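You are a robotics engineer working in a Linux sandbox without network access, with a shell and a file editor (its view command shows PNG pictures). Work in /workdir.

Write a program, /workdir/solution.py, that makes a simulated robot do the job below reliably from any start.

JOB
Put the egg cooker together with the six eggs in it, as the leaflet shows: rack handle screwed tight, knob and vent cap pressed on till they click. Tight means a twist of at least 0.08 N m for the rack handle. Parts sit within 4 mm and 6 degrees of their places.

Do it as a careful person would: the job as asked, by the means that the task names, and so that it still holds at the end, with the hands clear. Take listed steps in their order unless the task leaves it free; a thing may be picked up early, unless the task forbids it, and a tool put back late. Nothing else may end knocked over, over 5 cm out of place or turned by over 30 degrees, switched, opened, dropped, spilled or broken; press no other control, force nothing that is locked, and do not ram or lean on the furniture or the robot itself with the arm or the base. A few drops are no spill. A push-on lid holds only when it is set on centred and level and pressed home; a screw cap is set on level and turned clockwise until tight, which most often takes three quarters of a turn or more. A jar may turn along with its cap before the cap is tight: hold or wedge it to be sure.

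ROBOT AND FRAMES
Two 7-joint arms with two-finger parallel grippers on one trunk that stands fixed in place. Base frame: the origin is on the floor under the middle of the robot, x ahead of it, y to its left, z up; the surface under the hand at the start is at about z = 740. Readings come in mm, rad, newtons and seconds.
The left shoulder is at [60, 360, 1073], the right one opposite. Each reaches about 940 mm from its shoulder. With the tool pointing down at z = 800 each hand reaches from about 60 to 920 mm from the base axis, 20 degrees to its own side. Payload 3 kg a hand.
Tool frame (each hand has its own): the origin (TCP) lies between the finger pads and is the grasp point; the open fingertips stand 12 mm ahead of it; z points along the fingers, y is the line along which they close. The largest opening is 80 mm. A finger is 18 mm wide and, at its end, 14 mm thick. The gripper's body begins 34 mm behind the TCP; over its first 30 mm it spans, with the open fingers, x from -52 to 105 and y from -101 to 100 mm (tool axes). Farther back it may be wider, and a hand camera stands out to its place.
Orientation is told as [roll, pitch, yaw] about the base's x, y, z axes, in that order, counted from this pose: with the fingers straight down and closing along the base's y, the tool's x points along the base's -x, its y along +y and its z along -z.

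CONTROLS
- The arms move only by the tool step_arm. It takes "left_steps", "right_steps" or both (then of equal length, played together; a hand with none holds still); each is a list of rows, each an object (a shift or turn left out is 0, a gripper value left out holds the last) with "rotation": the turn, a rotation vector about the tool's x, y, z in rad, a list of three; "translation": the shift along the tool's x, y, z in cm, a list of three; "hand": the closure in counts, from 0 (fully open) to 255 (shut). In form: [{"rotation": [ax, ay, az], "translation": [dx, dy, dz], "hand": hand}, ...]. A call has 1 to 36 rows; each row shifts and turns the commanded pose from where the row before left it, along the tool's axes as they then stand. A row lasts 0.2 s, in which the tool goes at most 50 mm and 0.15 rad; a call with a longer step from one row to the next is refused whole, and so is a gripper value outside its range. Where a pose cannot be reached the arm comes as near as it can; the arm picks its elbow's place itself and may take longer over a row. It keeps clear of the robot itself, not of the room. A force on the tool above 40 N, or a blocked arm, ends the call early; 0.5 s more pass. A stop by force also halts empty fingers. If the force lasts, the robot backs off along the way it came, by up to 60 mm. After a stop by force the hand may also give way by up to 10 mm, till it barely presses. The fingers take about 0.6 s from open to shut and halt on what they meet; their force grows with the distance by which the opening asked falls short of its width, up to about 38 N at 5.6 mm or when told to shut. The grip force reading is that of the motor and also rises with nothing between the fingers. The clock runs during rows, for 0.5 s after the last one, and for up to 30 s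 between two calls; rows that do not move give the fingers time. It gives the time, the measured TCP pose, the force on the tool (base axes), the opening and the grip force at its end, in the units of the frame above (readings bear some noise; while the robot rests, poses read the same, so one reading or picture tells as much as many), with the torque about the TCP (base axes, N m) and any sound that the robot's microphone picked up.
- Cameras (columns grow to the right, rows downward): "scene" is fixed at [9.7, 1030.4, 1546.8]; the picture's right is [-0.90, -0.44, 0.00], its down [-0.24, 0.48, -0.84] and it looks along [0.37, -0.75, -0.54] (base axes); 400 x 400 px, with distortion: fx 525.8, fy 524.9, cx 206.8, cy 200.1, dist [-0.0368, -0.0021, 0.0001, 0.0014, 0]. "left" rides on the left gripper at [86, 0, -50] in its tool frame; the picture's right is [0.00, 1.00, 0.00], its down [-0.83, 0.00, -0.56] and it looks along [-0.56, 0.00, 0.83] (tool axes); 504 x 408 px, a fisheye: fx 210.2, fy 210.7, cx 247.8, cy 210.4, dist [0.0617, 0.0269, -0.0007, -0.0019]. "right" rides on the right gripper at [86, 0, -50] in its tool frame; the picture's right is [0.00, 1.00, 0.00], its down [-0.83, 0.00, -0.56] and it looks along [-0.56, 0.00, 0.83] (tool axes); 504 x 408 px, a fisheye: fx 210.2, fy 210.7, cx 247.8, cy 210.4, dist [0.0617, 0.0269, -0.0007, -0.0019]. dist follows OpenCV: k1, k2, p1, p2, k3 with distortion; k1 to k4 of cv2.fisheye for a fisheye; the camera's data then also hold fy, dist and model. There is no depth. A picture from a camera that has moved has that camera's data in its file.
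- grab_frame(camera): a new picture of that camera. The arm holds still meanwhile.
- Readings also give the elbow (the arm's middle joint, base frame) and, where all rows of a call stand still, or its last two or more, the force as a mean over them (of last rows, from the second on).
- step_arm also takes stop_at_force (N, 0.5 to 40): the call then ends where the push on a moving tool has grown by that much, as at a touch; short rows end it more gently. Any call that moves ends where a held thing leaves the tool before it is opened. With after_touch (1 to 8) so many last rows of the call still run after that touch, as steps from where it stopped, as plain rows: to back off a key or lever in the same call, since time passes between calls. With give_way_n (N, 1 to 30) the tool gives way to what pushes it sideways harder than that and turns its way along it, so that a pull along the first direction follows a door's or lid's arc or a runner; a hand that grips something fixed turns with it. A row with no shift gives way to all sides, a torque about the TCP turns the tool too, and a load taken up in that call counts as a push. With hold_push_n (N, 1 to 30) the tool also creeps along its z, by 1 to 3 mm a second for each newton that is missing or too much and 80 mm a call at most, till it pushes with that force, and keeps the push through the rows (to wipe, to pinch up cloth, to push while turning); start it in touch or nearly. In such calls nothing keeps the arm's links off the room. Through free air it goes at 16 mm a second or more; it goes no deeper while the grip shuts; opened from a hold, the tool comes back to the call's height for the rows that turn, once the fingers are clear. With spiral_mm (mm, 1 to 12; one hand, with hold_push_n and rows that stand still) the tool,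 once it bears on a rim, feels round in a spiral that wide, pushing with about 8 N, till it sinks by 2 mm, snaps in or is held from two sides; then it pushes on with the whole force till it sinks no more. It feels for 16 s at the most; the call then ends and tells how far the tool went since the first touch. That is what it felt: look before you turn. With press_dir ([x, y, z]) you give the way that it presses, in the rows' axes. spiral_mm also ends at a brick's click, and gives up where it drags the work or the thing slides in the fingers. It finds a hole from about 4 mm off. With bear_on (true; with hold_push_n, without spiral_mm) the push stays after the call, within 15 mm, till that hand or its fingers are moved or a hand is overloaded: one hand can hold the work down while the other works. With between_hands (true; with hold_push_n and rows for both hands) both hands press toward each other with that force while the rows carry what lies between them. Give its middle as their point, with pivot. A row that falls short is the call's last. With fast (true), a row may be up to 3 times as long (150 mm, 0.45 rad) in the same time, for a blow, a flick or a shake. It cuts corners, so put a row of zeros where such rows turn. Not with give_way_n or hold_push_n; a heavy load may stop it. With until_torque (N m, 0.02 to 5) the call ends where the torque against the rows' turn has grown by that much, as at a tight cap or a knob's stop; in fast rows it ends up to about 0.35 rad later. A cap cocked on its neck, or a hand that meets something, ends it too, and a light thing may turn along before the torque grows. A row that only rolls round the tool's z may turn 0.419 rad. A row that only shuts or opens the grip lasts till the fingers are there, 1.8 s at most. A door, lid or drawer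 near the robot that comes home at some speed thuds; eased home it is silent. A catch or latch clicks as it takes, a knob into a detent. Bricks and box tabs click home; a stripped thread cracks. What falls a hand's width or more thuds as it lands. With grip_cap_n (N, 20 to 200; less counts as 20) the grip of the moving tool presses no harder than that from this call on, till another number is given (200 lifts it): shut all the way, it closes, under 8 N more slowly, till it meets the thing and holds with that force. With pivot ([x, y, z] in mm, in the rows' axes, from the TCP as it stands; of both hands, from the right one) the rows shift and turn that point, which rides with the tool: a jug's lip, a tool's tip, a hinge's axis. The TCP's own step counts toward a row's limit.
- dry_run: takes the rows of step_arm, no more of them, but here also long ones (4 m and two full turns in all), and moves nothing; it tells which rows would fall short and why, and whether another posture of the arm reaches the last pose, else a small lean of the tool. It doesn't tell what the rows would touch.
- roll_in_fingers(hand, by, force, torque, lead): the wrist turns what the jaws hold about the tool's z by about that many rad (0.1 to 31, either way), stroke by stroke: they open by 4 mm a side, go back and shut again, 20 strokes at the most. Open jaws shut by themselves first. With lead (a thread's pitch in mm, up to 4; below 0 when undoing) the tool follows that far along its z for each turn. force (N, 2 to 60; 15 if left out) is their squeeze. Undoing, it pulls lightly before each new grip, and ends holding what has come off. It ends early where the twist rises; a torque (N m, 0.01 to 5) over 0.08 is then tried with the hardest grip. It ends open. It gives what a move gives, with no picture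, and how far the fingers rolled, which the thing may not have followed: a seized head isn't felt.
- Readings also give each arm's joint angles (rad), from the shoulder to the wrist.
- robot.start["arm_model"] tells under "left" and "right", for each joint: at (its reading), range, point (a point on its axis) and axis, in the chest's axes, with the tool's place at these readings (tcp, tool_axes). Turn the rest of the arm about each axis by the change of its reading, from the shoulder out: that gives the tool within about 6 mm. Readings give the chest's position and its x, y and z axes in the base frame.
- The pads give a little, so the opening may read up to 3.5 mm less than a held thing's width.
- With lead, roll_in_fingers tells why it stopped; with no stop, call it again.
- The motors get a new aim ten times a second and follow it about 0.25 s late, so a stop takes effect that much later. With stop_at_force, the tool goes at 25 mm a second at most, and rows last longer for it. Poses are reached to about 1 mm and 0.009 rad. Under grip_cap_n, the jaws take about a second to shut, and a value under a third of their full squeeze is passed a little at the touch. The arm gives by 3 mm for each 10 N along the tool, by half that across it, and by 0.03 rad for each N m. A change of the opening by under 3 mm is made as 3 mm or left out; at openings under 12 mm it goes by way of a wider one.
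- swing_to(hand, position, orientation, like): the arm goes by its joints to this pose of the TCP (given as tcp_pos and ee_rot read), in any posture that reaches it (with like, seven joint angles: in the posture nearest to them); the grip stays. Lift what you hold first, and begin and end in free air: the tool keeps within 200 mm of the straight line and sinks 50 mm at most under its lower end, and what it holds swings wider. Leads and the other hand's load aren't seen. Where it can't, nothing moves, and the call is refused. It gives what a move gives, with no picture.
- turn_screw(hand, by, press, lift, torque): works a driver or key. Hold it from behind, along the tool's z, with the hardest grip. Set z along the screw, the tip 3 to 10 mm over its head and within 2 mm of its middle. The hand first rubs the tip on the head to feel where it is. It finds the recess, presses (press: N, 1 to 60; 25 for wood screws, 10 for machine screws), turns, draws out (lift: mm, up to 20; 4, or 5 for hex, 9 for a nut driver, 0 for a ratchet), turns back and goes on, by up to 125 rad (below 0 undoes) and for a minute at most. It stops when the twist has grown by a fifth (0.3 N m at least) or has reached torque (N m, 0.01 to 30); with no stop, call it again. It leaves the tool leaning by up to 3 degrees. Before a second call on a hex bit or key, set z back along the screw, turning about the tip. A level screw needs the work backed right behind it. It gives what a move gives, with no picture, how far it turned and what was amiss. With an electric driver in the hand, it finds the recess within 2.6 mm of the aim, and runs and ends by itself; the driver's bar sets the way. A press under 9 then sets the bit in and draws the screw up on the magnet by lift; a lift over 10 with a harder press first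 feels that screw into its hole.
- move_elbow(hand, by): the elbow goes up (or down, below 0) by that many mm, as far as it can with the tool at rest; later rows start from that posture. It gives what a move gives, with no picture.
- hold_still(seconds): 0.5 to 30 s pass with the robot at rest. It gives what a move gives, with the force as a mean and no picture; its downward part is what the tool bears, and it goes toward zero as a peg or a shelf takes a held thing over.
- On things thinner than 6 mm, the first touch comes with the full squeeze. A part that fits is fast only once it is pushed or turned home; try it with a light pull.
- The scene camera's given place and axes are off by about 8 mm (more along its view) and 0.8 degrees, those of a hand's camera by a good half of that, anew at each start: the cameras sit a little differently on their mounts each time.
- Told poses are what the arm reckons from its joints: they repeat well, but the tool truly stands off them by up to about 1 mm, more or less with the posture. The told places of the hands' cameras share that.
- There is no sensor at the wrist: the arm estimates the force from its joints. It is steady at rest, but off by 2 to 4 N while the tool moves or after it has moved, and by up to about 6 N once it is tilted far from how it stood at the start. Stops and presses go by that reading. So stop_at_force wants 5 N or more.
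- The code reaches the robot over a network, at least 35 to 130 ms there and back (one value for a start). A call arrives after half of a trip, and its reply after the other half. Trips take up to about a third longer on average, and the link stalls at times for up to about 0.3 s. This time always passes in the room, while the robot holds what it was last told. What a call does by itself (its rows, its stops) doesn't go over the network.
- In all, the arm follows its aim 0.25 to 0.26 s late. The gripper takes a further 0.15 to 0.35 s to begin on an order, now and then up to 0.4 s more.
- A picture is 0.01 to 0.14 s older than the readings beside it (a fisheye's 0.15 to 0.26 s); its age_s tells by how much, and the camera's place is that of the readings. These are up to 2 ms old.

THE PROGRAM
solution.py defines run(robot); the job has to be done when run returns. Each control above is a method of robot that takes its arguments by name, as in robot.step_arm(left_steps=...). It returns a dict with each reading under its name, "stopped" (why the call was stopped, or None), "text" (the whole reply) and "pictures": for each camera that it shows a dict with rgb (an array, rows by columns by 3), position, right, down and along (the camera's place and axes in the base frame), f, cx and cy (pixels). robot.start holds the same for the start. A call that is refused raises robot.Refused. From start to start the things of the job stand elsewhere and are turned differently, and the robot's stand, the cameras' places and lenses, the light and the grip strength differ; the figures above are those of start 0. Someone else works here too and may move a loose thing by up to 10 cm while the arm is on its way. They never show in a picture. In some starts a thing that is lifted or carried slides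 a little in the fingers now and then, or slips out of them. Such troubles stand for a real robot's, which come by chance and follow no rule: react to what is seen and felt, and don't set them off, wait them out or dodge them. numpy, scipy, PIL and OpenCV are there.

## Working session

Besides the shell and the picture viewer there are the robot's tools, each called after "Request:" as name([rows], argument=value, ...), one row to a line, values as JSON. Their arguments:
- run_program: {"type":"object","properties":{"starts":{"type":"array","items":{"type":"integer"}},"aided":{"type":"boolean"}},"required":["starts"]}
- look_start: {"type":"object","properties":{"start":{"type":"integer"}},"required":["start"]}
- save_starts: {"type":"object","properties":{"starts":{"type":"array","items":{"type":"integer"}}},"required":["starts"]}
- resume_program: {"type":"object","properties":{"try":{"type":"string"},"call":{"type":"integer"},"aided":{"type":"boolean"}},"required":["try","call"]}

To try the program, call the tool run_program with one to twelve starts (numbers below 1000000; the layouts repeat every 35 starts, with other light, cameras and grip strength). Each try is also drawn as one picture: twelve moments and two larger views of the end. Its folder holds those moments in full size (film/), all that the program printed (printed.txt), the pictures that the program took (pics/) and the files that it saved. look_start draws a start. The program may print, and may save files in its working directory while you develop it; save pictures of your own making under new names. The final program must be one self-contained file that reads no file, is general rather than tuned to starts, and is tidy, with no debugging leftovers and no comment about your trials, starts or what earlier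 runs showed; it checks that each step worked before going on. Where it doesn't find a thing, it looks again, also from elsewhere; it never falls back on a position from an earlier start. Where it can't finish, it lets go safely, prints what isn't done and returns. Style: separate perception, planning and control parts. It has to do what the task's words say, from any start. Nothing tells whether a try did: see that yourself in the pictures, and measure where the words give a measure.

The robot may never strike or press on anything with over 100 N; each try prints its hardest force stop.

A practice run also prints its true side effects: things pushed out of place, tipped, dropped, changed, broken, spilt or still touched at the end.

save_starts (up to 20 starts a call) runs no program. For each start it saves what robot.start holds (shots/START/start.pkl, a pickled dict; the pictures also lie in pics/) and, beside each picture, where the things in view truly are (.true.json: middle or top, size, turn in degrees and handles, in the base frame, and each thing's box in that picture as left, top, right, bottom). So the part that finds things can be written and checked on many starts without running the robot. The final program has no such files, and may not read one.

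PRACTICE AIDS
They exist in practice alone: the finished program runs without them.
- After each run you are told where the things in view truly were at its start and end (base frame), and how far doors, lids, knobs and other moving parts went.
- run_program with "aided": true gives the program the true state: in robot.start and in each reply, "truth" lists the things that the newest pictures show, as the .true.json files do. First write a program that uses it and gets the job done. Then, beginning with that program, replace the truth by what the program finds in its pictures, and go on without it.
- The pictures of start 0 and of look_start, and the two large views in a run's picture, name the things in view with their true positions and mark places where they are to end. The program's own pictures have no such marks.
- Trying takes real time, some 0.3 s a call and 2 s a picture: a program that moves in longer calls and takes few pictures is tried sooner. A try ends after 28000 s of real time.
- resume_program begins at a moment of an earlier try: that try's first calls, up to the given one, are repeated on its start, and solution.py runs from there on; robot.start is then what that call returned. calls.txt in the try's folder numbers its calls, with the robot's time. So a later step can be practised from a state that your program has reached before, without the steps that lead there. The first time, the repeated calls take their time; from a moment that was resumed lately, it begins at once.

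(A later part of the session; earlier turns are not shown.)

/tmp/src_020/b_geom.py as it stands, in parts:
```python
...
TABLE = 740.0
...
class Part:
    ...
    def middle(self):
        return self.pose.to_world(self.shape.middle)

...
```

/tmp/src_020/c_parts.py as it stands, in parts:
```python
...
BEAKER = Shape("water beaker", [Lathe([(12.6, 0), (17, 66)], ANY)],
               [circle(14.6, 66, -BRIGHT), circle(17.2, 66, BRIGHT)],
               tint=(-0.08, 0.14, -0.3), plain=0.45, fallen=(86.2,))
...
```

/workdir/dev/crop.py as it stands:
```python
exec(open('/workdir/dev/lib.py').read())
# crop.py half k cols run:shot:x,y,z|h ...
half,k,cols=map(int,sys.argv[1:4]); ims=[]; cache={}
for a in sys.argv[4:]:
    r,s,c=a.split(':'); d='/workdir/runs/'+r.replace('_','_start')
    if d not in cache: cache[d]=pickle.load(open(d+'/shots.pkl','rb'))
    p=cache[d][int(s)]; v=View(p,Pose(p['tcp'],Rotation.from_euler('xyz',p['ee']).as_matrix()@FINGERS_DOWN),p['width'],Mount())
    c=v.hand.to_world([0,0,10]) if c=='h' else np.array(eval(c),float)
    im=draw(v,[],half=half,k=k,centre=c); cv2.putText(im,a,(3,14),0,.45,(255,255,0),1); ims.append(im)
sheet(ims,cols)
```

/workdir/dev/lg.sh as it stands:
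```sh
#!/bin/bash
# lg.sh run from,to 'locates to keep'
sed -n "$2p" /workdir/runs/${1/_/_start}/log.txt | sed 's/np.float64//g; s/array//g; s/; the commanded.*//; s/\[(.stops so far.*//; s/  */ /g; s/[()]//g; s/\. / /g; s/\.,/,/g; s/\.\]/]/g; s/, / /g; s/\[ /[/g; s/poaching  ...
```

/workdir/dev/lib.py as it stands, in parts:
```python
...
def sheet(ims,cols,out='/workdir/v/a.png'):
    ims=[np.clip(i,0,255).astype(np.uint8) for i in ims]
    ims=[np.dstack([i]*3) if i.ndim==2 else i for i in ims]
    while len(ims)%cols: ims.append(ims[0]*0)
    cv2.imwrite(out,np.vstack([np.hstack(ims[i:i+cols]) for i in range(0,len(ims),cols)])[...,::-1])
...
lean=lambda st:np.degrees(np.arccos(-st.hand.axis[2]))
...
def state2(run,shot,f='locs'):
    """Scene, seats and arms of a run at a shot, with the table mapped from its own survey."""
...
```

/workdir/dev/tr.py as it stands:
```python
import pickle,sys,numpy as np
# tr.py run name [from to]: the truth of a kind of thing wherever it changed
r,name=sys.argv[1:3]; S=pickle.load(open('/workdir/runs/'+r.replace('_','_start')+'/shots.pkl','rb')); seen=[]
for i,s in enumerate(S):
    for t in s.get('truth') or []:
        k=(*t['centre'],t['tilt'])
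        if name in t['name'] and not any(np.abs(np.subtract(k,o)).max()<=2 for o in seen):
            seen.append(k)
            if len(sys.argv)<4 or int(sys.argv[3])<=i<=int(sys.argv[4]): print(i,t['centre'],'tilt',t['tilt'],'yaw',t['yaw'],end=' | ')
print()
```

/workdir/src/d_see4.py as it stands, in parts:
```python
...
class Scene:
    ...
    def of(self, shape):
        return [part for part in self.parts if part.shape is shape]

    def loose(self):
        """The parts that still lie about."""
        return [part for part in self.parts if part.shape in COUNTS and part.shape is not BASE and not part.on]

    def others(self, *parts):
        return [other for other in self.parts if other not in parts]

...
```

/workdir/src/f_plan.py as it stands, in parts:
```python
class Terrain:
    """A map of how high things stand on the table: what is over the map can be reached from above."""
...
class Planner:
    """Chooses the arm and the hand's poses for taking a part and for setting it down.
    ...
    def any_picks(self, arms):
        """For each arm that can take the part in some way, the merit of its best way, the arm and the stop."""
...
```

Request:
run_program(starts=[54,55,56,57,58,70,71,72,73,74,75,76], aided=true)

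```text
start 54: the program ran to its end; ended at 1335 s after 542 calls; force stops 0; side effects: none; picture: runs/022_start54/film.png
truly, at the start (base frame, mm): egg cooker base middle [427.0, -7.0, 768.0], turned -94.0 degrees; egg rack middle [395.0, 244.0, 765.0], turned -171.0 degrees; fresh egg middle [368.0, -219.0, 772.0], turned -90.0 degrees; fresh egg middle [440.0, -219.0, 772.0], turned -90.0 degrees; fresh egg middle [368.0, -281.0, 772.0], turned -90.0 degrees; fresh egg middle [440.0, -281.0, 772.0], turned -90.0 degrees; fresh egg middle [368.0, -343.0, 772.0], turned -90.0 degrees; fresh egg middle [465.0, -431.0, 761.0], turned 5.0 degrees; upper tier middle [592.0, 240.0, 799.0], turned -92.0 degrees; poaching cup middle [719.0, 262.0, 756.0], turned -91.0 degrees; poaching cup middle [604.0, 89.0, 756.0], turned -87.0 degrees; poaching cup middle [602.0, -36.0, 756.0], turned -82.0 degrees; poaching cup middle [702.0, -85.0, 756.0], turned -32.0 degrees; cooker lid middle [644.0, -269.0, 778.0], turned -65.0 degrees; water beaker middle [482.0, -162.0, 773.0], turned -90.0 degrees; rack handle middle [318.0, -160.0, 752.0], turned -89.0 degrees
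truly, at the end (base frame, mm): egg cooker base middle [427.0, -8.0, 768.0], turned -94.0 degrees; egg rack middle [459.0, -10.0, 805.0], turned -93.0 degrees; fresh egg middle [494.0, -12.0, 812.0], turned -3.0 degrees; fresh egg middle [424.0, -8.0, 812.0], turned 177.0 degrees; fresh egg middle [421.0, -68.0, 813.0], turned -117.0 degrees; fresh egg middle [427.0, 52.0, 813.0], turned -133.0 degrees; fresh egg middle [490.0, -71.0, 813.0], turned -165.0 degrees; upper tier middle [458.0, -9.0, 847.0], turned -94.0 degrees; poaching cup middle [487.0, -60.0, 878.0], turned 151.0 degrees; poaching cup middle [496.0, 37.0, 878.0], turned -96.0 degrees; poaching cup middle [429.0, 45.0, 878.0], turned -91.0 degrees; poaching cup middle [421.0, -56.0, 878.0], turned -17.0 degrees; cooker lid middle [459.0, -10.0, 914.0], turned -94.0 degrees; water beaker middle [343.0, -42.0, 787.0], turned -134.0 degrees; steam vent cap middle [459.0, -10.0, 954.0], turned 137.0 degrees; timer knob middle [351.0, 36.0, 779.0], turned -101.0 degrees

start 55: the program ran to its end; ended at 735 s after 222 calls; force stops 0; side effects: none; picture: runs/022_start55/film.png
truly, at the start (base frame, mm): egg cooker base middle [547.0, -10.0, 768.0], turned -90.0 degrees; egg rack middle [498.0, 311.0, 765.0], turned 72.0 degrees; fresh egg middle [483.0, -216.0, 772.0], turned -90.0 degrees; fresh egg middle [555.0, -216.0, 772.0], turned -90.0 degrees; fresh egg middle [483.0, -278.0, 772.0], turned -90.0 degrees; fresh egg middle [555.0, -278.0, 772.0], turned -90.0 degrees; fresh egg middle [483.0, -340.0, 772.0], turned -90.0 degrees; fresh egg middle [555.0, -340.0, 772.0], turned -90.0 degrees; upper tier middle [755.0, 243.0, 799.0], turned -108.0 degrees;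 poaching cup middle [715.0, 66.0, 756.0], turned -166.0 degrees; poaching cup middle [726.0, -15.0, 756.0], turned -96.0 degrees; poaching cup middle [712.0, -94.0, 756.0], turned -97.0 degrees; poaching cup middle [810.0, -63.0, 756.0], turned -103.0 degrees; cooker lid middle [702.0, -280.0, 778.0], turned -83.0 degrees; water beaker middle [533.0, 160.0, 773.0], turned 8.0 degrees; rack handle middle [452.0, -155.0, 762.0], turned -89.0 degrees
truly, at the end (base frame, mm): egg cooker base middle [548.0, -9.0, 768.0], turned -90.0 degrees; egg rack middle [579.0, -11.0, 805.0], turned 90.0 degrees; fresh egg middle [483.0, -216.0, 772.0], turned -90.0 degrees; fresh egg middle [555.0, -216.0, 772.0], turned -90.0 degrees; fresh egg middle [483.0, -278.0, 772.0], turned -90.0 degrees; fresh egg middle [555.0, -278.0, 772.0], turned -90.0 degrees; fresh egg middle [483.0, -340.0, 772.0], turned -90.0 degrees; fresh egg middle [555.0, -340.0, 772.0], turned -90.0 degrees; upper tier middle [755.0, 243.0, 799.0], turned -108.0 degrees; poaching cup middle [715.0, 66.0, 756.0], turned -166.0 degrees; poaching cup middle [726.0, -15.0, 756.0], turned -96.0 degrees; poaching cup middle [712.0, -94.0, 756.0], turned -97.0 degrees; poaching cup middle [810.0, -63.0, 756.0], turned -103.0 degrees; cooker lid middle [702.0, -280.0, 778.0], turned -83.0 degrees; water beaker middle [466.0, -49.0, 787.0], turned 9.0 degrees; rack handle middle [493.0, -107.0, 752.0], turned -145.0 degrees
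Stopped: there is no way to go on with the rack handle. Not in place: rack handle, egg, upper tier, poaching cup, lid, vent cap.

start 56: the program ran to its end; ended at 1699 s after 542 calls; force stops 0; side effects: none; picture: runs/022_start56/film.png
truly, at the start (base frame, mm): egg cooker base middle [403.0, 39.0, 768.0], turned -91.0 degrees; egg rack middle [351.0, 293.0, 765.0], turned 178.0 degrees; fresh egg middle [288.0, -117.0, 768.0], turned 24.0 degrees; fresh egg middle [409.0, -187.0, 772.0], turned -93.0 degrees; fresh egg middle [334.0, -245.0, 772.0], turned -93.0 degrees; fresh egg middle [406.0, -249.0, 772.0], turned -93.0 degrees; fresh egg middle [253.0, -280.0, 768.0], turned -53.0 degrees; fresh egg middle [403.0, -311.0, 772.0], turned -93.0 degrees; upper tier middle [542.0, 290.0, 799.0], turned -92.0 degrees; poaching cup middle [564.0, 124.0, 756.0], turned 11.0 degrees; poaching cup middle [682.0, -102.0, 756.0], turned 125.0 degrees; poaching cup middle [567.0, -50.0, 756.0], turned -90.0 degrees; poaching cup middle [685.0, 233.0, 756.0], turned 87.0 degrees; cooker lid middle [541.0, -196.0, 778.0], turned 93.0 degrees; water beaker middle [432.0, -112.0, 773.0], turned -90.0 degrees; rack handle middle [379.0, -110.0, 752.0], turned -137.0 degrees
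truly, at the end (base frame, mm): egg cooker base middle [397.0, -30.0, 768.0], turned -103.0 degrees; egg rack middle [427.0, -38.0, 805.0], turned -103.0 degrees; fresh egg middle [393.0, -31.0, 813.0], turned -63.0 degrees; fresh egg middle [407.0, 28.0, 813.0], turned -144.0 degrees; fresh egg middle [424.0, -105.0, 820.0], turned -101.0 degrees; fresh egg middle [380.0, -89.0, 813.0], turned -119.0 degrees; fresh egg middle [458.0, -47.0, 813.0], turned -65.0 degrees; upper tier middle [394.0, -45.0, 852.0], turned -114.0 degrees; poaching cup middle [564.0, 124.0, 756.0], turned 11.0 degrees; poaching cup middle [682.0, -102.0, 756.0], turned 125.0 degrees; poaching cup middle [567.0, -50.0, 756.0], turned -90.0 degrees; poaching cup middle [685.0, 233.0, 756.0], turned 87.0 degrees; cooker lid middle [548.0, -230.0, 778.0], turned 103.0 degrees; water beaker middle [303.0, -47.0, 789.0], turned -112.0 degrees; rack handle middle [427.0, -38.0, 843.0], turned -151.0 degrees; timer knob middle [329.0, 25.0, 779.0], turned -14.0 degrees
Stopped: there is no way to go on with the upper tier. Not in place: upper tier, poaching cup, lid, vent cap.

start 57: the program ran to its end; ended at 1489 s after 522 calls; force stops 0; side effects: none; picture: runs/022_start57/film.png
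truly, at the start (base frame, mm): egg cooker base middle [611.0, -54.0, 768.0], turned -90.0 degrees; egg rack middle [525.0, 217.0, 765.0], turned -89.0 degrees; fresh egg middle [535.0, -276.0, 772.0], turned -102.0 degrees; fresh egg middle [606.0, -291.0, 772.0], turned -102.0 degrees; fresh egg middle [522.0, -337.0, 772.0], turned -102.0 degrees; fresh egg middle [593.0, -352.0, 772.0], turned -102.0 degrees; fresh egg middle [509.0, -397.0, 772.0], turned -102.0 degrees; fresh egg middle [580.0, -412.0, 772.0], turned -102.0 degrees; upper tier middle [738.0, 214.0, 799.0], turned 89.0 degrees; poaching cup middle [790.0, 42.0, 756.0], turned -94.0 degrees; poaching cup middle [767.0, -60.0, 756.0], turned -90.0 degrees; poaching cup middle [814.0, -146.0, 756.0], turned 100.0 degrees; poaching cup middle [883.0, -275.0, 756.0], turned 104.0 degrees; cooker lid middle [737.0, -322.0, 778.0], turned -88.0 degrees; water beaker middle [844.0, -39.0, 773.0], turned -166.0 degrees; rack handle middle [568.0, -196.0, 752.0], turned 159.0 degrees
truly, at the end (base frame, mm): egg cooker base middle [611.0, -54.0, 768.0], turned -90.0 degrees; egg rack middle [643.0, -54.0, 805.0], turned -90.0 degrees; fresh egg middle [608.0, 5.0, 813.0], turned -40.0 degrees; fresh egg middle [608.0, -54.0, 813.0], turned 18.0 degrees; fresh egg middle [678.0, -114.0, 813.0], turned -52.0 degrees; fresh egg middle [678.0, 6.0, 812.0], turned 0.0 degrees; fresh egg middle [608.0, -114.0, 813.0], turned -160.0 degrees; upper tier middle [645.0, -54.0, 847.0], turned 90.0 degrees; poaching cup middle [677.0, -105.0, 878.0], turned -92.0 degrees; poaching cup middle [611.0, -4.0, 878.0], turned -101.0 degrees; poaching cup middle [677.0, -3.0, 878.0], turned 101.0 degrees; poaching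 cup middle [614.0, -105.0, 878.0], turned -44.0 degrees; cooker lid middle [646.0, -55.0, 914.0], turned -90.0 degrees; water beaker middle [529.0, -93.0, 787.0], turned 117.0 degrees; steam vent cap middle [646.0, -55.0, 954.0], turned -117.0 degrees; timer knob middle [532.0, -16.0, 779.0], turned 49.0 degrees

start 58: the program ran to its end; ended at 1015 s after 408 calls; force stops 0; side effects: none; picture: runs/022_start58/film.png
truly, at the start (base frame, mm): egg cooker base middle [504.0, 48.0, 768.0], turned -94.0 degrees; egg rack middle [457.0, 290.0, 765.0], turned -87.0 degrees; fresh egg middle [673.0, 64.0, 768.0], turned 156.0 degrees; fresh egg middle [505.0, -184.0, 772.0], turned -95.0 degrees; fresh egg middle [428.0, -240.0, 772.0], turned -95.0 degrees; fresh egg middle [500.0, -246.0, 772.0], turned -95.0 degrees; fresh egg middle [347.0, -296.0, 768.0], turned -118.0 degrees; fresh egg middle [495.0, -308.0, 772.0], turned -95.0 degrees; upper tier middle [620.0, 311.0, 799.0], turned -90.0 degrees; poaching cup middle [677.0, 157.0, 756.0], turned -96.0 degrees; poaching cup middle [766.0, 163.0, 756.0], turned 73.0 degrees; poaching cup middle [683.0, -67.0, 756.0], turned -105.0 degrees; poaching cup middle [781.0, -21.0, 756.0], turned -82.0 degrees; cooker lid middle [634.0, -223.0, 778.0], turned -88.0 degrees; water beaker middle [795.0, -97.0, 773.0], turned 75.0 degrees; rack handle middle [440.0, -103.0, 752.0], turned -166.0 degrees
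truly, at the end (base frame, mm): egg cooker base middle [504.0, 47.0, 768.0], turned -93.0 degrees; egg rack middle [536.0, 45.0, 805.0], turned -92.0 degrees; fresh egg middle [571.0, 44.0, 813.0], turned 154.0 degrees; fresh egg middle [500.0, -14.0, 813.0], turned -118.0 degrees; fresh egg middle [569.0, -16.0, 813.0], turned -140.0 degrees; fresh egg middle [501.0, 46.0, 813.0], turned 100.0 degrees; fresh egg middle [503.0, 106.0, 813.0], turned -34.0 degrees; upper tier middle [538.0, 44.0, 847.0], turned -93.0 degrees; poaching cup middle [567.0, -8.0, 878.0], turned -97.0 degrees; poaching cup middle [574.0, 92.0, 878.0], turned 66.0 degrees; poaching cup middle [502.0, -4.0, 878.0], turned -168.0 degrees; poaching cup middle [508.0, 97.0, 878.0], turned -88.0 degrees; cooker lid middle [539.0, 44.0, 914.0], turned -93.0 degrees; water beaker middle [420.0, 11.0, 787.0], turned 71.0 degrees; steam vent cap middle [539.0, 44.0, 954.0], turned 177.0 degrees; timer knob middle [428.0, 89.0, 779.0], turned 137.0 degrees

start 70: the program ran to its end; ended at 1156 s after 460 calls; force stops 0; side effects: none; picture: runs/022_start70/film.png
truly, at the start (base frame, mm): egg cooker base middle [447.0, -60.0, 768.0], turned -90.0 degrees; egg rack middle [400.0, 242.0, 765.0], turned -32.0 degrees; fresh egg middle [523.0, -288.0, 768.0], turned -126.0 degrees; fresh egg middle [440.0, -270.0, 772.0], turned -90.0 degrees; fresh egg middle [325.0, -234.0, 768.0], turned 74.0 degrees; fresh egg middle [510.0, -363.0, 768.0], turned -99.0 degrees; fresh egg middle [368.0, -394.0, 772.0], turned -90.0 degrees; fresh egg middle [440.0, -394.0, 772.0], turned -90.0 degrees; upper tier middle [647.0, 210.0, 799.0], turned 172.0 degrees; poaching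 cup middle [699.0, 73.0, 756.0], turned 172.0 degrees; poaching cup middle [611.0, -12.0, 756.0], turned -67.0 degrees; poaching cup middle [619.0, -133.0, 756.0], turned -97.0 degrees; poaching cup middle [731.0, -86.0, 756.0], turned 23.0 degrees; cooker lid middle [675.0, -305.0, 778.0], turned -81.0 degrees; water beaker middle [441.0, -202.0, 773.0], turned -85.0 degrees; rack handle middle [379.0, -185.0, 752.0], turned 109.0 degrees
truly, at the end (base frame, mm): egg cooker base middle [449.0, -60.0, 768.0], turned -90.0 degrees; egg rack middle [481.0, -61.0, 805.0], turned -89.0 degrees; fresh egg middle [516.0, -61.0, 813.0], turned -124.0 degrees; fresh egg middle [517.0, -121.0, 813.0], turned -26.0 degrees; fresh egg middle [447.0, -122.0, 813.0], turned 4.0 degrees; fresh egg middle [446.0, -62.0, 813.0], turned 52.0 degrees; fresh egg middle [446.0, -2.0, 812.0], turned 31.0 degrees; fresh egg middle [516.0, -1.0, 813.0], turned 13.0 degrees; upper tier middle [482.0, -61.0, 847.0], turned 90.0 degrees; poaching cup middle [514.0, -113.0, 878.0], turned 175.0 degrees; poaching cup middle [449.0, -11.0, 878.0], turned -127.0 degrees; poaching cup middle [450.0, -111.0, 878.0], turned -67.0 degrees; poaching cup middle [515.0, -10.0, 878.0], turned 52.0 degrees; cooker lid middle [484.0, -62.0, 914.0], turned -90.0 degrees; water beaker middle [367.0, -102.0, 787.0], turned -124.0 degrees; steam vent cap middle [484.0, -62.0, 954.0], turned 175.0 degrees

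start 71: the program ran to its end; ended at 1180 s after 465 calls; force stops 0; side effects: none; picture: runs/022_start71/film.png
truly, at the start (base frame, mm): egg cooker base middle [397.0, 91.0, 768.0], turned -90.0 degrees; egg rack middle [357.0, 372.0, 765.0], turned -30.0 degrees; fresh egg middle [318.0, -119.0, 772.0], turned -90.0 degrees; fresh egg middle [390.0, -119.0, 772.0], turned -90.0 degrees; fresh egg middle [359.0, -309.0, 768.0], turned -91.0 degrees; fresh egg middle [390.0, -181.0, 772.0], turned -90.0 degrees; fresh egg middle [247.0, -286.0, 768.0], turned 109.0 degrees; fresh egg middle [390.0, -243.0, 772.0], turned -90.0 degrees; upper tier middle [597.0, 366.0, 799.0], turned 67.0 degrees; poaching cup middle [565.0, 182.0, 756.0], turned -99.0 degrees; poaching cup middle [592.0, 96.0, 756.0], turned -95.0 degrees; poaching cup middle [646.0, -79.0, 756.0], turned -179.0 degrees; poaching cup middle [600.0, 8.0, 756.0], turned 152.0 degrees; cooker lid middle [585.0, -231.0, 778.0], turned -3.0 degrees; water beaker middle [450.0, -87.0, 773.0], turned -85.0 degrees; rack handle middle [307.0, -52.0, 762.0], turned -104.0 degrees
truly, at the end (base frame, mm): egg cooker base middle [397.0, 91.0, 768.0], turned -90.0 degrees; egg rack middle [429.0, 90.0, 805.0], turned -89.0 degrees; fresh egg middle [394.0, 89.0, 812.0], turned 120.0 degrees; fresh egg middle [395.0, 30.0, 813.0], turned -104.0 degrees; fresh egg middle [465.0, 31.0, 813.0], turned -132.0 degrees; fresh egg middle [464.0, 90.0, 813.0], turned 110.0 degrees; upper tier middle [431.0, 91.0, 847.0], turned 90.0 degrees; poaching cup middle [464.0, 39.0, 878.0], turned -138.0 degrees; poaching cup middle [463.0, 142.0, 878.0], turned -78.0 degrees; poaching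 cup middle [398.0, 40.0, 878.0], turned 175.0 degrees; poaching cup middle [398.0, 141.0, 878.0], turned 147.0 degrees; cooker lid middle [430.0, 91.0, 914.0], turned 90.0 degrees; water beaker middle [315.0, 51.0, 787.0], turned -94.0 degrees; steam vent cap middle [430.0, 91.0, 954.0], turned -111.0 degrees; timer knob middle [319.0, 128.0, 779.0], turned 7.0 degrees; yolk ball middle [489.0, 542.0, 755.0], turned -90.0 degrees

start 72: the program ran to its end; ended at 1016 s after 406 calls; force stops 0; side effects: none; picture: runs/022_start72/film.png
truly, at the start (base frame, mm): egg cooker base middle [497.0, 61.0, 768.0], turned -86.0 degrees; egg rack middle [469.0, 297.0, 765.0], turned -90.0 degrees; fresh egg middle [425.0, -176.0, 772.0], turned -87.0 degrees; fresh egg middle [497.0, -172.0, 772.0], turned -87.0 degrees; fresh egg middle [428.0, -238.0, 772.0], turned -87.0 degrees; fresh egg middle [500.0, -234.0, 772.0], turned -87.0 degrees; fresh egg middle [431.0, -299.0, 772.0], turned -87.0 degrees; fresh egg middle [776.0, -181.0, 768.0], turned -151.0 degrees; upper tier middle [635.0, 293.0, 799.0], turned -92.0 degrees; poaching cup middle [770.0, 286.0, 756.0], turned -111.0 degrees; poaching cup middle [684.0, 77.0, 756.0], turned -175.0 degrees; poaching cup middle [677.0, -15.0, 756.0], turned -92.0 degrees; poaching cup middle [786.0, -40.0, 756.0], turned -5.0 degrees; cooker lid middle [637.0, -222.0, 778.0], turned -88.0 degrees; water beaker middle [510.0, -95.0, 773.0], turned -80.0 degrees; rack handle middle [393.0, -98.0, 752.0], turned 116.0 degrees
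truly, at the end (base frame, mm): egg cooker base middle [497.0, 61.0, 768.0], turned -86.0 degrees; egg rack middle [528.0, 61.0, 805.0], turned -86.0 degrees; fresh egg middle [498.0, -1.0, 812.0], turned -86.0 degrees; fresh egg middle [568.0, 4.0, 813.0], turned -28.0 degrees; fresh egg middle [493.0, 59.0, 813.0], turned 26.0 degrees; fresh egg middle [489.0, 119.0, 813.0], turned -17.0 degrees; fresh egg middle [563.0, 64.0, 813.0], turned -126.0 degrees; upper tier middle [529.0, 61.0, 847.0], turned -86.0 degrees; poaching cup middle [565.0, 14.0, 878.0], turned -139.0 degrees; poaching cup middle [495.0, 110.0, 878.0], turned -162.0 degrees; poaching cup middle [559.0, 114.0, 878.0], turned -100.0 degrees; poaching cup middle [500.0, 9.0, 878.0], turned 0.0 degrees; cooker lid middle [528.0, 62.0, 914.0], turned -86.0 degrees; water beaker middle [418.0, 15.0, 787.0], turned -57.0 degrees; steam vent cap middle [528.0, 62.0, 954.0], turned -3.0 degrees; timer knob middle [416.0, 93.0, 779.0], turned -26.0 degrees

start 73: the program ran to its end; ended at 1273 s after 497 calls; force stops 0; side effects: none; picture: runs/022_start73/film.png
truly, at the start (base frame, mm): egg cooker base middle [555.0, -4.0, 768.0], turned -89.0 degrees; egg rack middle [504.0, 262.0, 765.0], turned -81.0 degrees; fresh egg middle [449.0, -229.0, 772.0], turned -90.0 degrees; fresh egg middle [521.0, -229.0, 772.0], turned -90.0 degrees; fresh egg middle [449.0, -291.0, 772.0], turned -90.0 degrees; fresh egg middle [521.0, -291.0, 772.0], turned -90.0 degrees; fresh egg middle [449.0, -353.0, 772.0], turned -90.0 degrees; fresh egg middle [521.0, -353.0, 772.0], turned -90.0 degrees; upper tier middle [696.0, 241.0, 799.0], turned -99.0 degrees; poaching cup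 middle [729.0, 81.0, 756.0], turned 9.0 degrees; poaching cup middle [716.0, -5.0, 756.0], turned -91.0 degrees; poaching cup middle [808.0, -33.0, 756.0], turned 108.0 degrees; poaching cup middle [817.0, -122.0, 756.0], turned 89.0 degrees; cooker lid middle [687.0, -272.0, 778.0], turned -88.0 degrees; water beaker middle [571.0, -155.0, 773.0], turned 28.0 degrees; rack handle middle [502.0, -148.0, 752.0], turned -16.0 degrees
truly, at the end (base frame, mm): egg cooker base middle [555.0, -4.0, 768.0], turned -89.0 degrees; egg rack middle [588.0, -3.0, 805.0], turned -89.0 degrees; fresh egg middle [551.0, 56.0, 813.0], turned -34.0 degrees; fresh egg middle [624.0, -62.0, 812.0], turned -59.0 degrees; fresh egg middle [554.0, -64.0, 813.0], turned -169.0 degrees; fresh egg middle [623.0, -2.0, 813.0], turned -81.0 degrees; fresh egg middle [553.0, -4.0, 813.0], turned 81.0 degrees; upper tier middle [589.0, -3.0, 847.0], turned -90.0 degrees; poaching cup middle [556.0, 47.0, 878.0], turned 22.0 degrees; poaching cup middle [623.0, -53.0, 878.0], turned 52.0 degrees; poaching cup middle [620.0, 47.0, 878.0], turned 129.0 degrees; poaching cup middle [556.0, -53.0, 878.0], turned 109.0 degrees; cooker lid middle [590.0, -2.0, 914.0], turned -90.0 degrees; water beaker middle [474.0, -46.0, 787.0], turned 69.0 degrees; steam vent cap middle [590.0, -2.0, 954.0], turned 80.0 degrees; timer knob middle [476.0, 33.0, 779.0], turned -68.0 degrees

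start 74: the program ran to its end; ended at 558 s after 177 calls; force stops 0; side effects: none; picture: runs/022_start74/film.png
truly, at the start (base frame, mm): egg cooker base middle [481.0, -42.0, 768.0], turned -87.0 degrees; egg rack middle [449.0, 189.0, 765.0], turned -82.0 degrees; fresh egg middle [403.0, -291.0, 772.0], turned -95.0 degrees; fresh egg middle [475.0, -298.0, 772.0], turned -95.0 degrees; fresh egg middle [397.0, -353.0, 772.0], turned -95.0 degrees; fresh egg middle [469.0, -360.0, 772.0], turned -95.0 degrees; fresh egg middle [391.0, -415.0, 772.0], turned -95.0 degrees; fresh egg middle [463.0, -422.0, 772.0], turned -95.0 degrees; upper tier middle [700.0, 205.0, 799.0], turned 81.0 degrees; poaching cup middle [649.0, 24.0, 756.0], turned -103.0 degrees; poaching cup middle [659.0, -56.0, 756.0], turned -87.0 degrees; poaching cup middle [663.0, -135.0, 756.0], turned -91.0 degrees; poaching cup middle [746.0, -144.0, 756.0], turned -32.0 degrees; cooker lid middle [668.0, -345.0, 778.0], turned -83.0 degrees; water beaker middle [763.0, 57.0, 773.0], turned 2.0 degrees; rack handle middle [441.0, -207.0, 752.0], turned -19.0 degrees
truly, at the end (base frame, mm): egg cooker base middle [481.0, -42.0, 768.0], turned -87.0 degrees; egg rack middle [514.0, -40.0, 805.0], turned -87.0 degrees; fresh egg middle [403.0, -291.0, 772.0], turned -95.0 degrees; fresh egg middle [475.0, -298.0, 772.0], turned -95.0 degrees; fresh egg middle [397.0, -353.0, 772.0], turned -95.0 degrees; fresh egg middle [469.0, -360.0, 772.0], turned -95.0 degrees; fresh egg middle [391.0, -415.0, 772.0], turned -95.0 degrees; fresh egg middle [463.0, -422.0, 772.0], turned -95.0 degrees; upper tier middle [700.0, 205.0, 799.0], turned 81.0 degrees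; poaching cup middle [649.0, 24.0, 756.0], turned -103.0 degrees; poaching cup middle [659.0, -56.0, 756.0], turned -87.0 degrees; poaching cup middle [663.0, -135.0, 756.0], turned -91.0 degrees; poaching cup middle [746.0, -144.0, 756.0], turned -32.0 degrees; cooker lid middle [668.0, -345.0, 778.0], turned -83.0 degrees; water beaker middle [401.0, -86.0, 787.0], turned 25.0 degrees; rack handle middle [406.0, 89.0, 762.0], turned -171.0 degrees
Stopped: there is no way to go on with the rack handle. Not in place: rack handle, egg, upper tier, poaching cup, lid, vent cap.

start 75: the program ran to its end; ended at 1303 s after 480 calls; force stops 0; side effects: none; picture: runs/022_start75/film.png
truly, at the start (base frame, mm): egg cooker base middle [547.0, -60.0, 768.0], turned -90.0 degrees; egg rack middle [489.0, 195.0, 765.0], turned -88.0 degrees; fresh egg middle [483.0, -296.0, 772.0], turned -93.0 degrees; fresh egg middle [555.0, -300.0, 772.0], turned -93.0 degrees; fresh egg middle [480.0, -358.0, 772.0], turned -93.0 degrees; fresh egg middle [552.0, -361.0, 772.0], turned -93.0 degrees; fresh egg middle [477.0, -420.0, 772.0], turned -93.0 degrees; fresh egg middle [549.0, -423.0, 772.0], turned -93.0 degrees; upper tier middle [700.0, 164.0, 799.0], turned -4.0 degrees; poaching cup middle [775.0, 24.0, 756.0], turned -113.0 degrees; poaching cup middle [711.0, -109.0, 756.0], turned 46.0 degrees; poaching cup middle [820.0, -314.0, 756.0], turned 71.0 degrees; poaching cup middle [806.0, -139.0, 756.0], turned -88.0 degrees; cooker lid middle [687.0, -322.0, 778.0], turned -88.0 degrees; water beaker middle [569.0, -222.0, 773.0], turned -93.0 degrees; rack handle middle [514.0, -218.0, 752.0], turned 83.0 degrees
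truly, at the end (base frame, mm): egg cooker base middle [548.0, -61.0, 768.0], turned -90.0 degrees; egg rack middle [581.0, -60.0, 805.0], turned -89.0 degrees; fresh egg middle [545.0, 0.0, 813.0], turned -33.0 degrees; fresh egg middle [546.0, -60.0, 813.0], turned 75.0 degrees; fresh egg middle [546.0, -120.0, 813.0], turned -123.0 degrees; fresh egg middle [616.0, -120.0, 813.0], turned 33.0 degrees; upper tier middle [582.0, -60.0, 847.0], turned -90.0 degrees; poaching cup middle [549.0, -10.0, 878.0], turned -144.0 degrees; poaching cup middle [615.0, -8.0, 878.0], turned -29.0 degrees; poaching cup middle [615.0, -111.0, 878.0], turned 95.0 degrees; poaching cup middle [551.0, -110.0, 878.0], turned 78.0 degrees; cooker lid middle [584.0, -60.0, 914.0], turned -90.0 degrees; water beaker middle [467.0, -102.0, 787.0], turned -92.0 degrees; steam vent cap middle [584.0, -60.0, 954.0], turned -79.0 degrees; timer knob middle [469.0, -23.0, 779.0], turned 58.0 degrees; dye box middle [492.0, -505.0, 748.0], turned -2.0 degrees

start 76: the program ran to its end; ended at 1875 s after 683 calls; force stops 0; side effects: none; picture: runs/022_start76/film.png
truly, at the start (base frame, mm): egg cooker base middle [590.0, 10.0, 768.0], turned -80.0 degrees; egg rack middle [573.0, 253.0, 765.0], turned -83.0 degrees; fresh egg middle [489.0, -167.0, 768.0], turned 63.0 degrees; fresh egg middle [605.0, -222.0, 772.0], turned -89.0 degrees; fresh egg middle [534.0, -286.0, 772.0], turned -89.0 degrees; fresh egg middle [555.0, -156.0, 768.0], turned 179.0 degrees; fresh egg middle [535.0, -348.0, 772.0], turned -89.0 degrees; fresh egg middle [607.0, -346.0, 772.0], turned -89.0 degrees; upper tier middle [777.0, 251.0, 799.0], turned -8.0 degrees; poaching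 cup middle [859.0, -2.0, 756.0], turned 125.0 degrees; poaching cup middle [771.0, 6.0, 756.0], turned -95.0 degrees; poaching cup middle [770.0, -102.0, 756.0], turned -66.0 degrees; poaching cup middle [867.0, -136.0, 756.0], turned -1.0 degrees; cooker lid middle [737.0, -272.0, 778.0], turned -88.0 degrees; water beaker middle [627.0, -147.0, 773.0], turned -90.0 degrees; rack handle middle [462.0, -247.0, 752.0], turned 155.0 degrees
truly, at the end (base frame, mm): egg cooker base middle [590.0, 10.0, 768.0], turned -80.0 degrees; egg rack middle [622.0, 15.0, 805.0], turned -78.0 degrees; fresh egg middle [656.0, 22.0, 813.0], turned 69.0 degrees; fresh egg middle [575.0, 67.0, 812.0], turned -18.0 degrees; fresh egg middle [668.0, -37.0, 813.0], turned -170.0 degrees; fresh egg middle [599.0, -51.0, 813.0], turned -13.0 degrees; fresh egg middle [587.0, 8.0, 813.0], turned -85.0 degrees; upper tier middle [622.0, 16.0, 847.0], turned -79.0 degrees; poaching cup middle [580.0, 59.0, 878.0], turned -90.0 degrees; poaching cup middle [644.0, 70.0, 878.0], turned -81.0 degrees; poaching cup middle [662.0, -27.0, 878.0], turned -34.0 degrees; poaching cup middle [596.0, -39.0, 878.0], turned -109.0 degrees; cooker lid middle [551.0, -312.0, 794.0], turned 50.0 degrees; water beaker middle [517.0, -44.0, 787.0], turned -122.0 degrees; steam vent cap middle [458.0, 216.0, 747.0], turned 19.0 degrees; timer knob middle [506.0, 33.0, 779.0], turned -27.0 degrees
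Stopped: there is no way to go on with the lid. Not in place: lid, vent cap.
```

```bash
cd /workdir; for s in 54 55 56 57 58 70 71 72 73 74 75 76; do echo "$s: $(grep "TROUBLE\|INJECT" runs/022_start$s/log.txt | grep -v "injected\|slipped out" | sed 's/> INJECT \(.*\) \[.*fall \([0-9]*\).*/+\1 \2/; s/> TROUBLE //; s/poaching //; s/there is no way to go on with the/NOWAY/; s/the //g' | cut -c1-40 | uniq -c | sed 's/^ *1 //' | tr -s ' ' | tr '\n' ';')"; done; for s in 55 74; do n=$(grep -n "INJECT rack handle" runs/022_start$s/log.txt | tail -1 | cut -d: -f1); echo "== $s"; dev/lg.sh 022_$s $n,2000 zzz 130 | head -14; done
```

```text
54: +timer knob 26;egg isn't where it was;+cup 152;+cup 162;+lid 163;vent cap isn't where it was;fingers missed vent cap;
55: +rack 64;+rack handle 67; 4 NOWAY rack handle;
56: +upper tier 132; 4 NOWAY upper tier;
57: +cup 26;cup isn't where it was;+water beaker 26;+vent cap 129;
58: +timer knob 48;+rack handle 67;+upper tier 66;+cup 161;
70: +rack handle 41; 2 +cup 162;+cup 146;
71: +timer knob 64;+timer knob 63; 2 +cup 26; 3 left arm fell short;
72: +cup 74;+cup 153;+cup 152;
73: upper tier isn't where it was;+cup 153;+cup 133;+cup 29;+cup 26;
74: +rack handle 61; 4 NOWAY rack handle;
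75: +rack handle 67;+rack handle 98;+cup 81;cup isn't where it was;+cup 153;cup didn't stay where it was set down;
76: +cup 31;+water beaker 39;+cup 158;hand didn't get round cup;cup didn't stay where it was set down;cup isn't where it was;+lid 175; 4 NOWAY lid;
== 55
 INJECT rack handle [504 -73 829] fall 67 None
[31][32] guesses rack handle [0.99 [493 -106 749] 81 0.62 [491 -134 759] 117 0.56 [496 -99 763] 51 0.25 [519 -32 809] 74]
[33-36] EXAMINED rack handle 0.58 [493 -106 749] [492.4 -105.7 752.9] 79
 T! there is no way to go on with the rack handle
[37][38] guesses rack handle [0.94 [493 -106 754] 82 0.68 [500 -91 759] 177 0.56 [494 -134 762] 113 0.39 [517 -26 812] 3]
[39-42] EXAMINED rack handle 0.55 [493 -106 754] [493.2 -105.4 752.6] 79
 T! there is no way to go on with the rack handle
[43][44] guesses rack handle [0.98 [492 -117 761] 172 0.81 [500 -91 757] 178 0.51 [524 -94 820] 179 0.39 [518 -27 807] 9]
[45-48] EXAMINED rack handle 0.43 [492 -117 761] [492.1 -107 760.9] 133
[49-52] EXAMINED rack handle 0.33 [524 -94 820] [530 -86.9 808.7] 139
[53-62] guesses rack handle [1.12 [493 -107 762] 130 0.52 [495 -135 754] 92 0.19 [634 -86 816] 173 0.18 [617 10 829] 173]
[63-66] EXAMINED rack handle 0.41 [495 -135 754] [493.7 -135.2 756.9] 95
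[67-70] EXAMINED rack handle 0.29 [634 -86 816] [632.6 -83.5 806.1] 140
 T! there is no way to go on with the rack handle
== 74
 INJECT rack handle [478 84 822] fall 61 None
[25][26] guesses rack handle [1.08 [405 89 767] 180 0.65 [400 81 762] 137 0.33 [453 -12 822] 11 0.18 [460 -65 820] 175]
[27-30] EXAMINED rack handle 0.62 [405 89 767] [404.3 89.1 763.6] 180
 T! there is no way to go on with the rack handle
[31][32] guesses rack handle [1.09 [404 89 767] 179 0.89 [414 94 761] 130 0.52 [454 47 823] 145 0.38 [448 28 801] 10]
[33-36] EXAMINED rack handle 0.65 [404 89 767] [404.2 89 763.8] 180
 T! there is no way to go on with the rack handle
[37][38] guesses rack handle [1.13 [404 89 766] 179 0.82 [410 98 762] 131 0.39 [451 -21 801] 13 0.38 [447 29 803] 9]
[39-42] EXAMINED rack handle 0.67 [404 89 766] [404.1 89.3 763.8] 180
[43-52] T! there is no way to go on with the rack handle
[53][54] guesses rack handle [1.08 [404 89 767] 179 0.88 [414 95 760] 127 0.31 [451 -19 804] 12 0.27 [463 42 810] 73]
[55-58] EXAMINED rack handle 0.65 [404 89 767] [404.2 89 763.8] 180
 T! there is no way to go on with the rack handle
```

```bash
cd /workdir && cat > /tmp/m.py <<'EOF'
__name__='x'
exec(open('/workdir/dev/q5.py').read())
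ims=[]
for run,shot in (('022_55',36),('022_74',30)):
    sc,seats,arms=state2(run,shot,'exam'); p=sc.parts[0]
    T=Terrain(sc.parts); h=((T.heights-TABLE).clip(0,150)*1.3+60)*(T.heights>TABLE); h=np.dstack([h,h,h+100*sc.clutter]); c=((p.middle[:2]-Terrain.CORNER)/1.5).astype(int)
    im=h[c[0]-110:c[0]+110,c[1]-110:c[1]+110][::-1,::-1]; ims.append(cv2.resize(im,None,fx=2,fy=2,interpolation=cv2.INTER_NEAREST))
    for name,gone in (('all',[]),('no beaker',sc.of(BEAKER)),('no loose',sc.loose()),('neither',sc.loose()+sc.of(BEAKER))):
        print(run,name,[(x.side,s.clearance,round(lean(s)),s.grip.slants[0]) for _,x,s in Planner(p,sc.others(p,*gone),sc.clutter).any_picks(arms)])
    del sc
sheet(ims,2)
EOF
OMP_NUM_THREADS=1 python3 /tmp/m.py; for s in 56 76; do n=$(grep -n "INJECT" runs/022_start$s/log.txt | tail -1 | cut -d: -f1); echo "== $s"; dev/lg.sh 022_$s $n,2000 'locate (base|rack |upper|lid)' 130 | head -16; done
```

```text
022_55 all []
022_55 no beaker []
022_55 no loose []
022_55 neither []
022_74 all []
022_74 no beaker []
022_74 no loose []
022_74 neither []
== 56
 INJECT upper tier [438 36 931] fall 132 None
[57][58] locate rack 0.11 [-0.2 -0.1 0 ] [-0 -0 0.6]
 locate base 0.29 [0.7 1.1 0 ] [0 0 0.2]
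 locate rack 0.12 [-0.9 -1.3 0 ] [0 -0 0.4]
 guesses upper tier []
 guesses cup []
 guesses vent cap []
[59-68] locate rack 0.12 [4.9 -1.7 0 ] [0 -0 0.6]
 locate base 0.38 [-1.2 -0.3 0 ] [0 0 -0.2]
 locate rack 0.11 [2.9 -1.6 0 ] [-0 -0 -0.4]
 locate lid 0.51 [-0.4 0.4 0 ] [0 0 -0.2]
 guesses upper tier [0.2 [847 -119 805] 3 0.15 [858 72 809] 2 0.09 [523 -221 853] 3]
[69-72] EXAMINED upper tier 0.13 [847 -119 805] [863.5 -119.4 800 ] 29
[73-76] EXAMINED upper tier 0.13 [858 72 809] [857.5 72.5 806.3] 27
[77-80] EXAMINED upper tier 0.08 [523 -221 853] [527.2 -234.9 863.5] 24
 guesses cup [0.43 [566 129 762] 133]
== 76
 INJECT lid [642 -98 954] fall 175 None
[128][129] locate upper tier 0.52 [-0.7 -0.9 0 ] [0 0 0.1]
 guesses lid [0.15 [559 -294 791] 1]
[130-133] EXAMINED lid 0.1 [559 -294 791] [555.2 -311.9 778.7] 0
[134-143] locate upper tier 0.44 [0.5 1.6 0 ] [0 0 -0.5]
 guesses lid [0.18 [555 -310 782] 2 0.12 [686 441 781] 2]
[144-147] EXAMINED lid 0.13 [686 441 781] [686.6 450.2 770 ] 12
 T! there is no way to go on with the lid
[148][149] locate upper tier 0.45 [0.3 0.1 0 ] [-0 0 -0.1]
 guesses lid [0.17 [556 -71 779] 1]
[150-153] EXAMINED lid 0.04 [556 -71 779] [559 -69.1 779.5] 26
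[154-163] locate upper tier 0.45 [0.1 -1.6 0 ] [0 -0 0.3]
 guesses lid [0.15 [731 468 792] 2 0.15 [554 -312 781] 8]
[164-167] EXAMINED lid 0.14 [731 468 792] [740.8 460.2 780.6] 22
[168-171] EXAMINED lid 0.21 [554 -312 781] [557 -311.4 780.9] 29
 T! there is no way to go on with the lid
```

View /workdir/v/a.png

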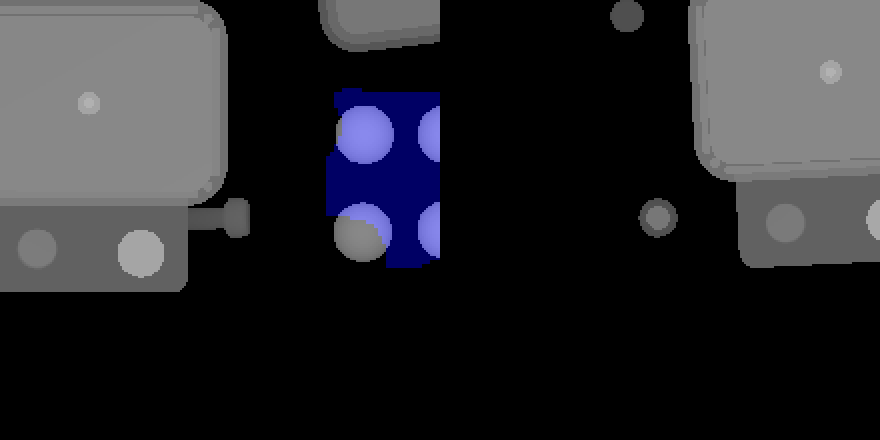

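```bash
cd /workdir && python3 dev/tr.py 022_76 'cooker lid' 120 175; python3 dev/tr.py 022_56 'egg cooker base'; python3 dev/tr.py 022_56 'upper tier'; python3 dev/crop.py 150 1 4 022_76:130:551,-312,794 022_76:131:551,-312,794 022_76:132:551,-312,794 022_76:133:551,-312,794 022_56:57:394,-45,852 022_56:58:394,-45,852 && echo ok; n=$(grep -n "fell short" runs/022_start71/log.txt | head -1 | cut -d: -f1); sed -n "$((n-5)),$((n+40))p" runs/022_start71/log.txt | grep -v "> *locate\|shot" | sed 's/np.float64//g; s/  */ /g; s/array//g' | cut -c1-150 | head -22
```

```text
128 [551.0, -312.0, 794.0] tilt 151 yaw 50.0 | 
0 [403.0, 39.0, 768.0] tilt 0 yaw -91.0 | 82 [402.0, 34.0, 768.0] tilt 0 yaw -91.0 | 84 [397.0, -30.0, 768.0] tilt 0 yaw -103.0 | 
0 [542.0, 290.0, 799.0] tilt 0 yaw -92.0 | 57 [438.0, 49.0, 852.0] tilt 3 yaw -90.0 | 82 [416.0, 32.0, 852.0] tilt 6 yaw -92.0 | 83 [402.0, 45.0, 857.0] tilt 14 yaw -83.0 | 84 [407.0, -42.0, 854.0] tilt 5 yaw -112.0 | 93 [394.0, -45.0, 852.0] tilt 13 yaw -114.0 | 
ok
> plan vent cap seat left 19.7 [(12.0, ([316., 219., 760.]), 20, -60), (6.0, ([430., 94., 965.]), 20, -60)]
#420 step r 20 t1079.6 [402.3, -520.8, 1078.6] [0.3, -0.1, 0.2] F [0.2, 1.2, 0.0] w 29.7 g 0.1 
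#421 step r 2 t1080.6 [400.5, -520.2, 1080.4] [-0.2, -0.2, 0.3] F [-0.3, 0.3, 0.3] w 29.7 g 0.1 
#422 swin r 0 {'position': [400.0, -520.0, 1080.0], 'orientation': [0, 0, 0], 'like': [-0.4395212476555976, -0.543039497505351, 4.484021271636345e-08,
#423 step l 15 t1088.4 [337.2, 240.6, 880.7] [-2.0, -17.9, -53.7] F [-0.5, 1.6, 1.9] w 34.2 g 0.0 [('left hand out of reach, approached as far as the 
> TROUBLE the left arm fell short
#424 step l 8 t1089.2 [337.9, 240.6, 890.3] [-2.0, -17.9, -53.7] F [0.5, 2.1, -0.2] w 34.2 g 0.1 [('left hand out of reach, approached as far as the a
#425 swin l 0 {'position': [400.0, 520.0, 1080.0], 'orientation': [0, 0, 0], 'like': [-0.4398372182403238, -0.5428874214334077, 4.4713496314567867e-07
#426 step l 10 t1094.8 [337.0, 240.2, 952.6] [-0.1, 5.7, -69.1] F [0.6, 0.2, 2.9] w 79.8 g 0.1 
#428 step l 13 t1098.1 [338.2, 240.1, 963.3] [0.1, 5.5, 22.8] F [-1.4, 0.4, 0.5] w 79.8 g 0.0 
> plan vent cap seat left 16.0 [(18.0, ([316., 219., 760.]), 20, -60), (6.0, ([432., 91., 965.]), 20, -60)]
#430 step l 21 t1102.4 [320.4, 222.6, 945.6] [-5.0, -16.1, -46.8] F [-1.2, 2.3, 0.2] w 34.2 g 0.0 [('left hand out of reach, approached as far as the 
> TROUBLE the left arm fell short
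#431 step l 5 t1103.9 [320.3, 222.1, 1020.8] [-5.1, -16.1, -46.7] F [-0.4, 1.0, 1.5] w 34.2 g 0.1 
#432 swin l 0 {'position': [400.0, 520.0, 1080.0], 'orientation': [0, 0, 0], 'like': [-0.4398372182403238, -0.5428874214334077, 4.4713496314567867e-07
#433 step l 12 t1109.5 [326.0, 201.7, 943.6] [0.1, 28.9, -73.7] F [2.9, 0.1, 1.7] w 79.8 g 0.1 
#435 step l 17 t1113.8 [340.7, 230.2, 970.0] [-0.3, 28.7, 17.9] F [-1.8, -0.9, -1.3] w 79.8 g 0.0 
> plan vent cap SHIFT left 12.7 [(18.0, ([317., 218., 757.]), 20, -60), (18.0, ([369., 316., 757.]), 20, -60)]
#437 step l 22 t1120.1 [318.9, 218.8, 957.3] [-3.7, -18.0, -54.0] F [-0.7, 2.6, 1.5] w 34.2 g 0.1 [('left hand out of reach, approached as far as the 
> TROUBLE the left arm fell short
#438 step l 5 t1121.7 [317.9, 218.7, 1019.8] [-3.9, -18.0, -53.8] F [0.3, 2.3, 0.1] w 34.2 g 0.1 
#439 swin l 0 {'position': [400.0, 520.0, 1080.0], 'orientation': [0, 0, 0], 'like': [-0.4398372182403238, -0.5428874214334077, 4.4713496314567867e-07
```

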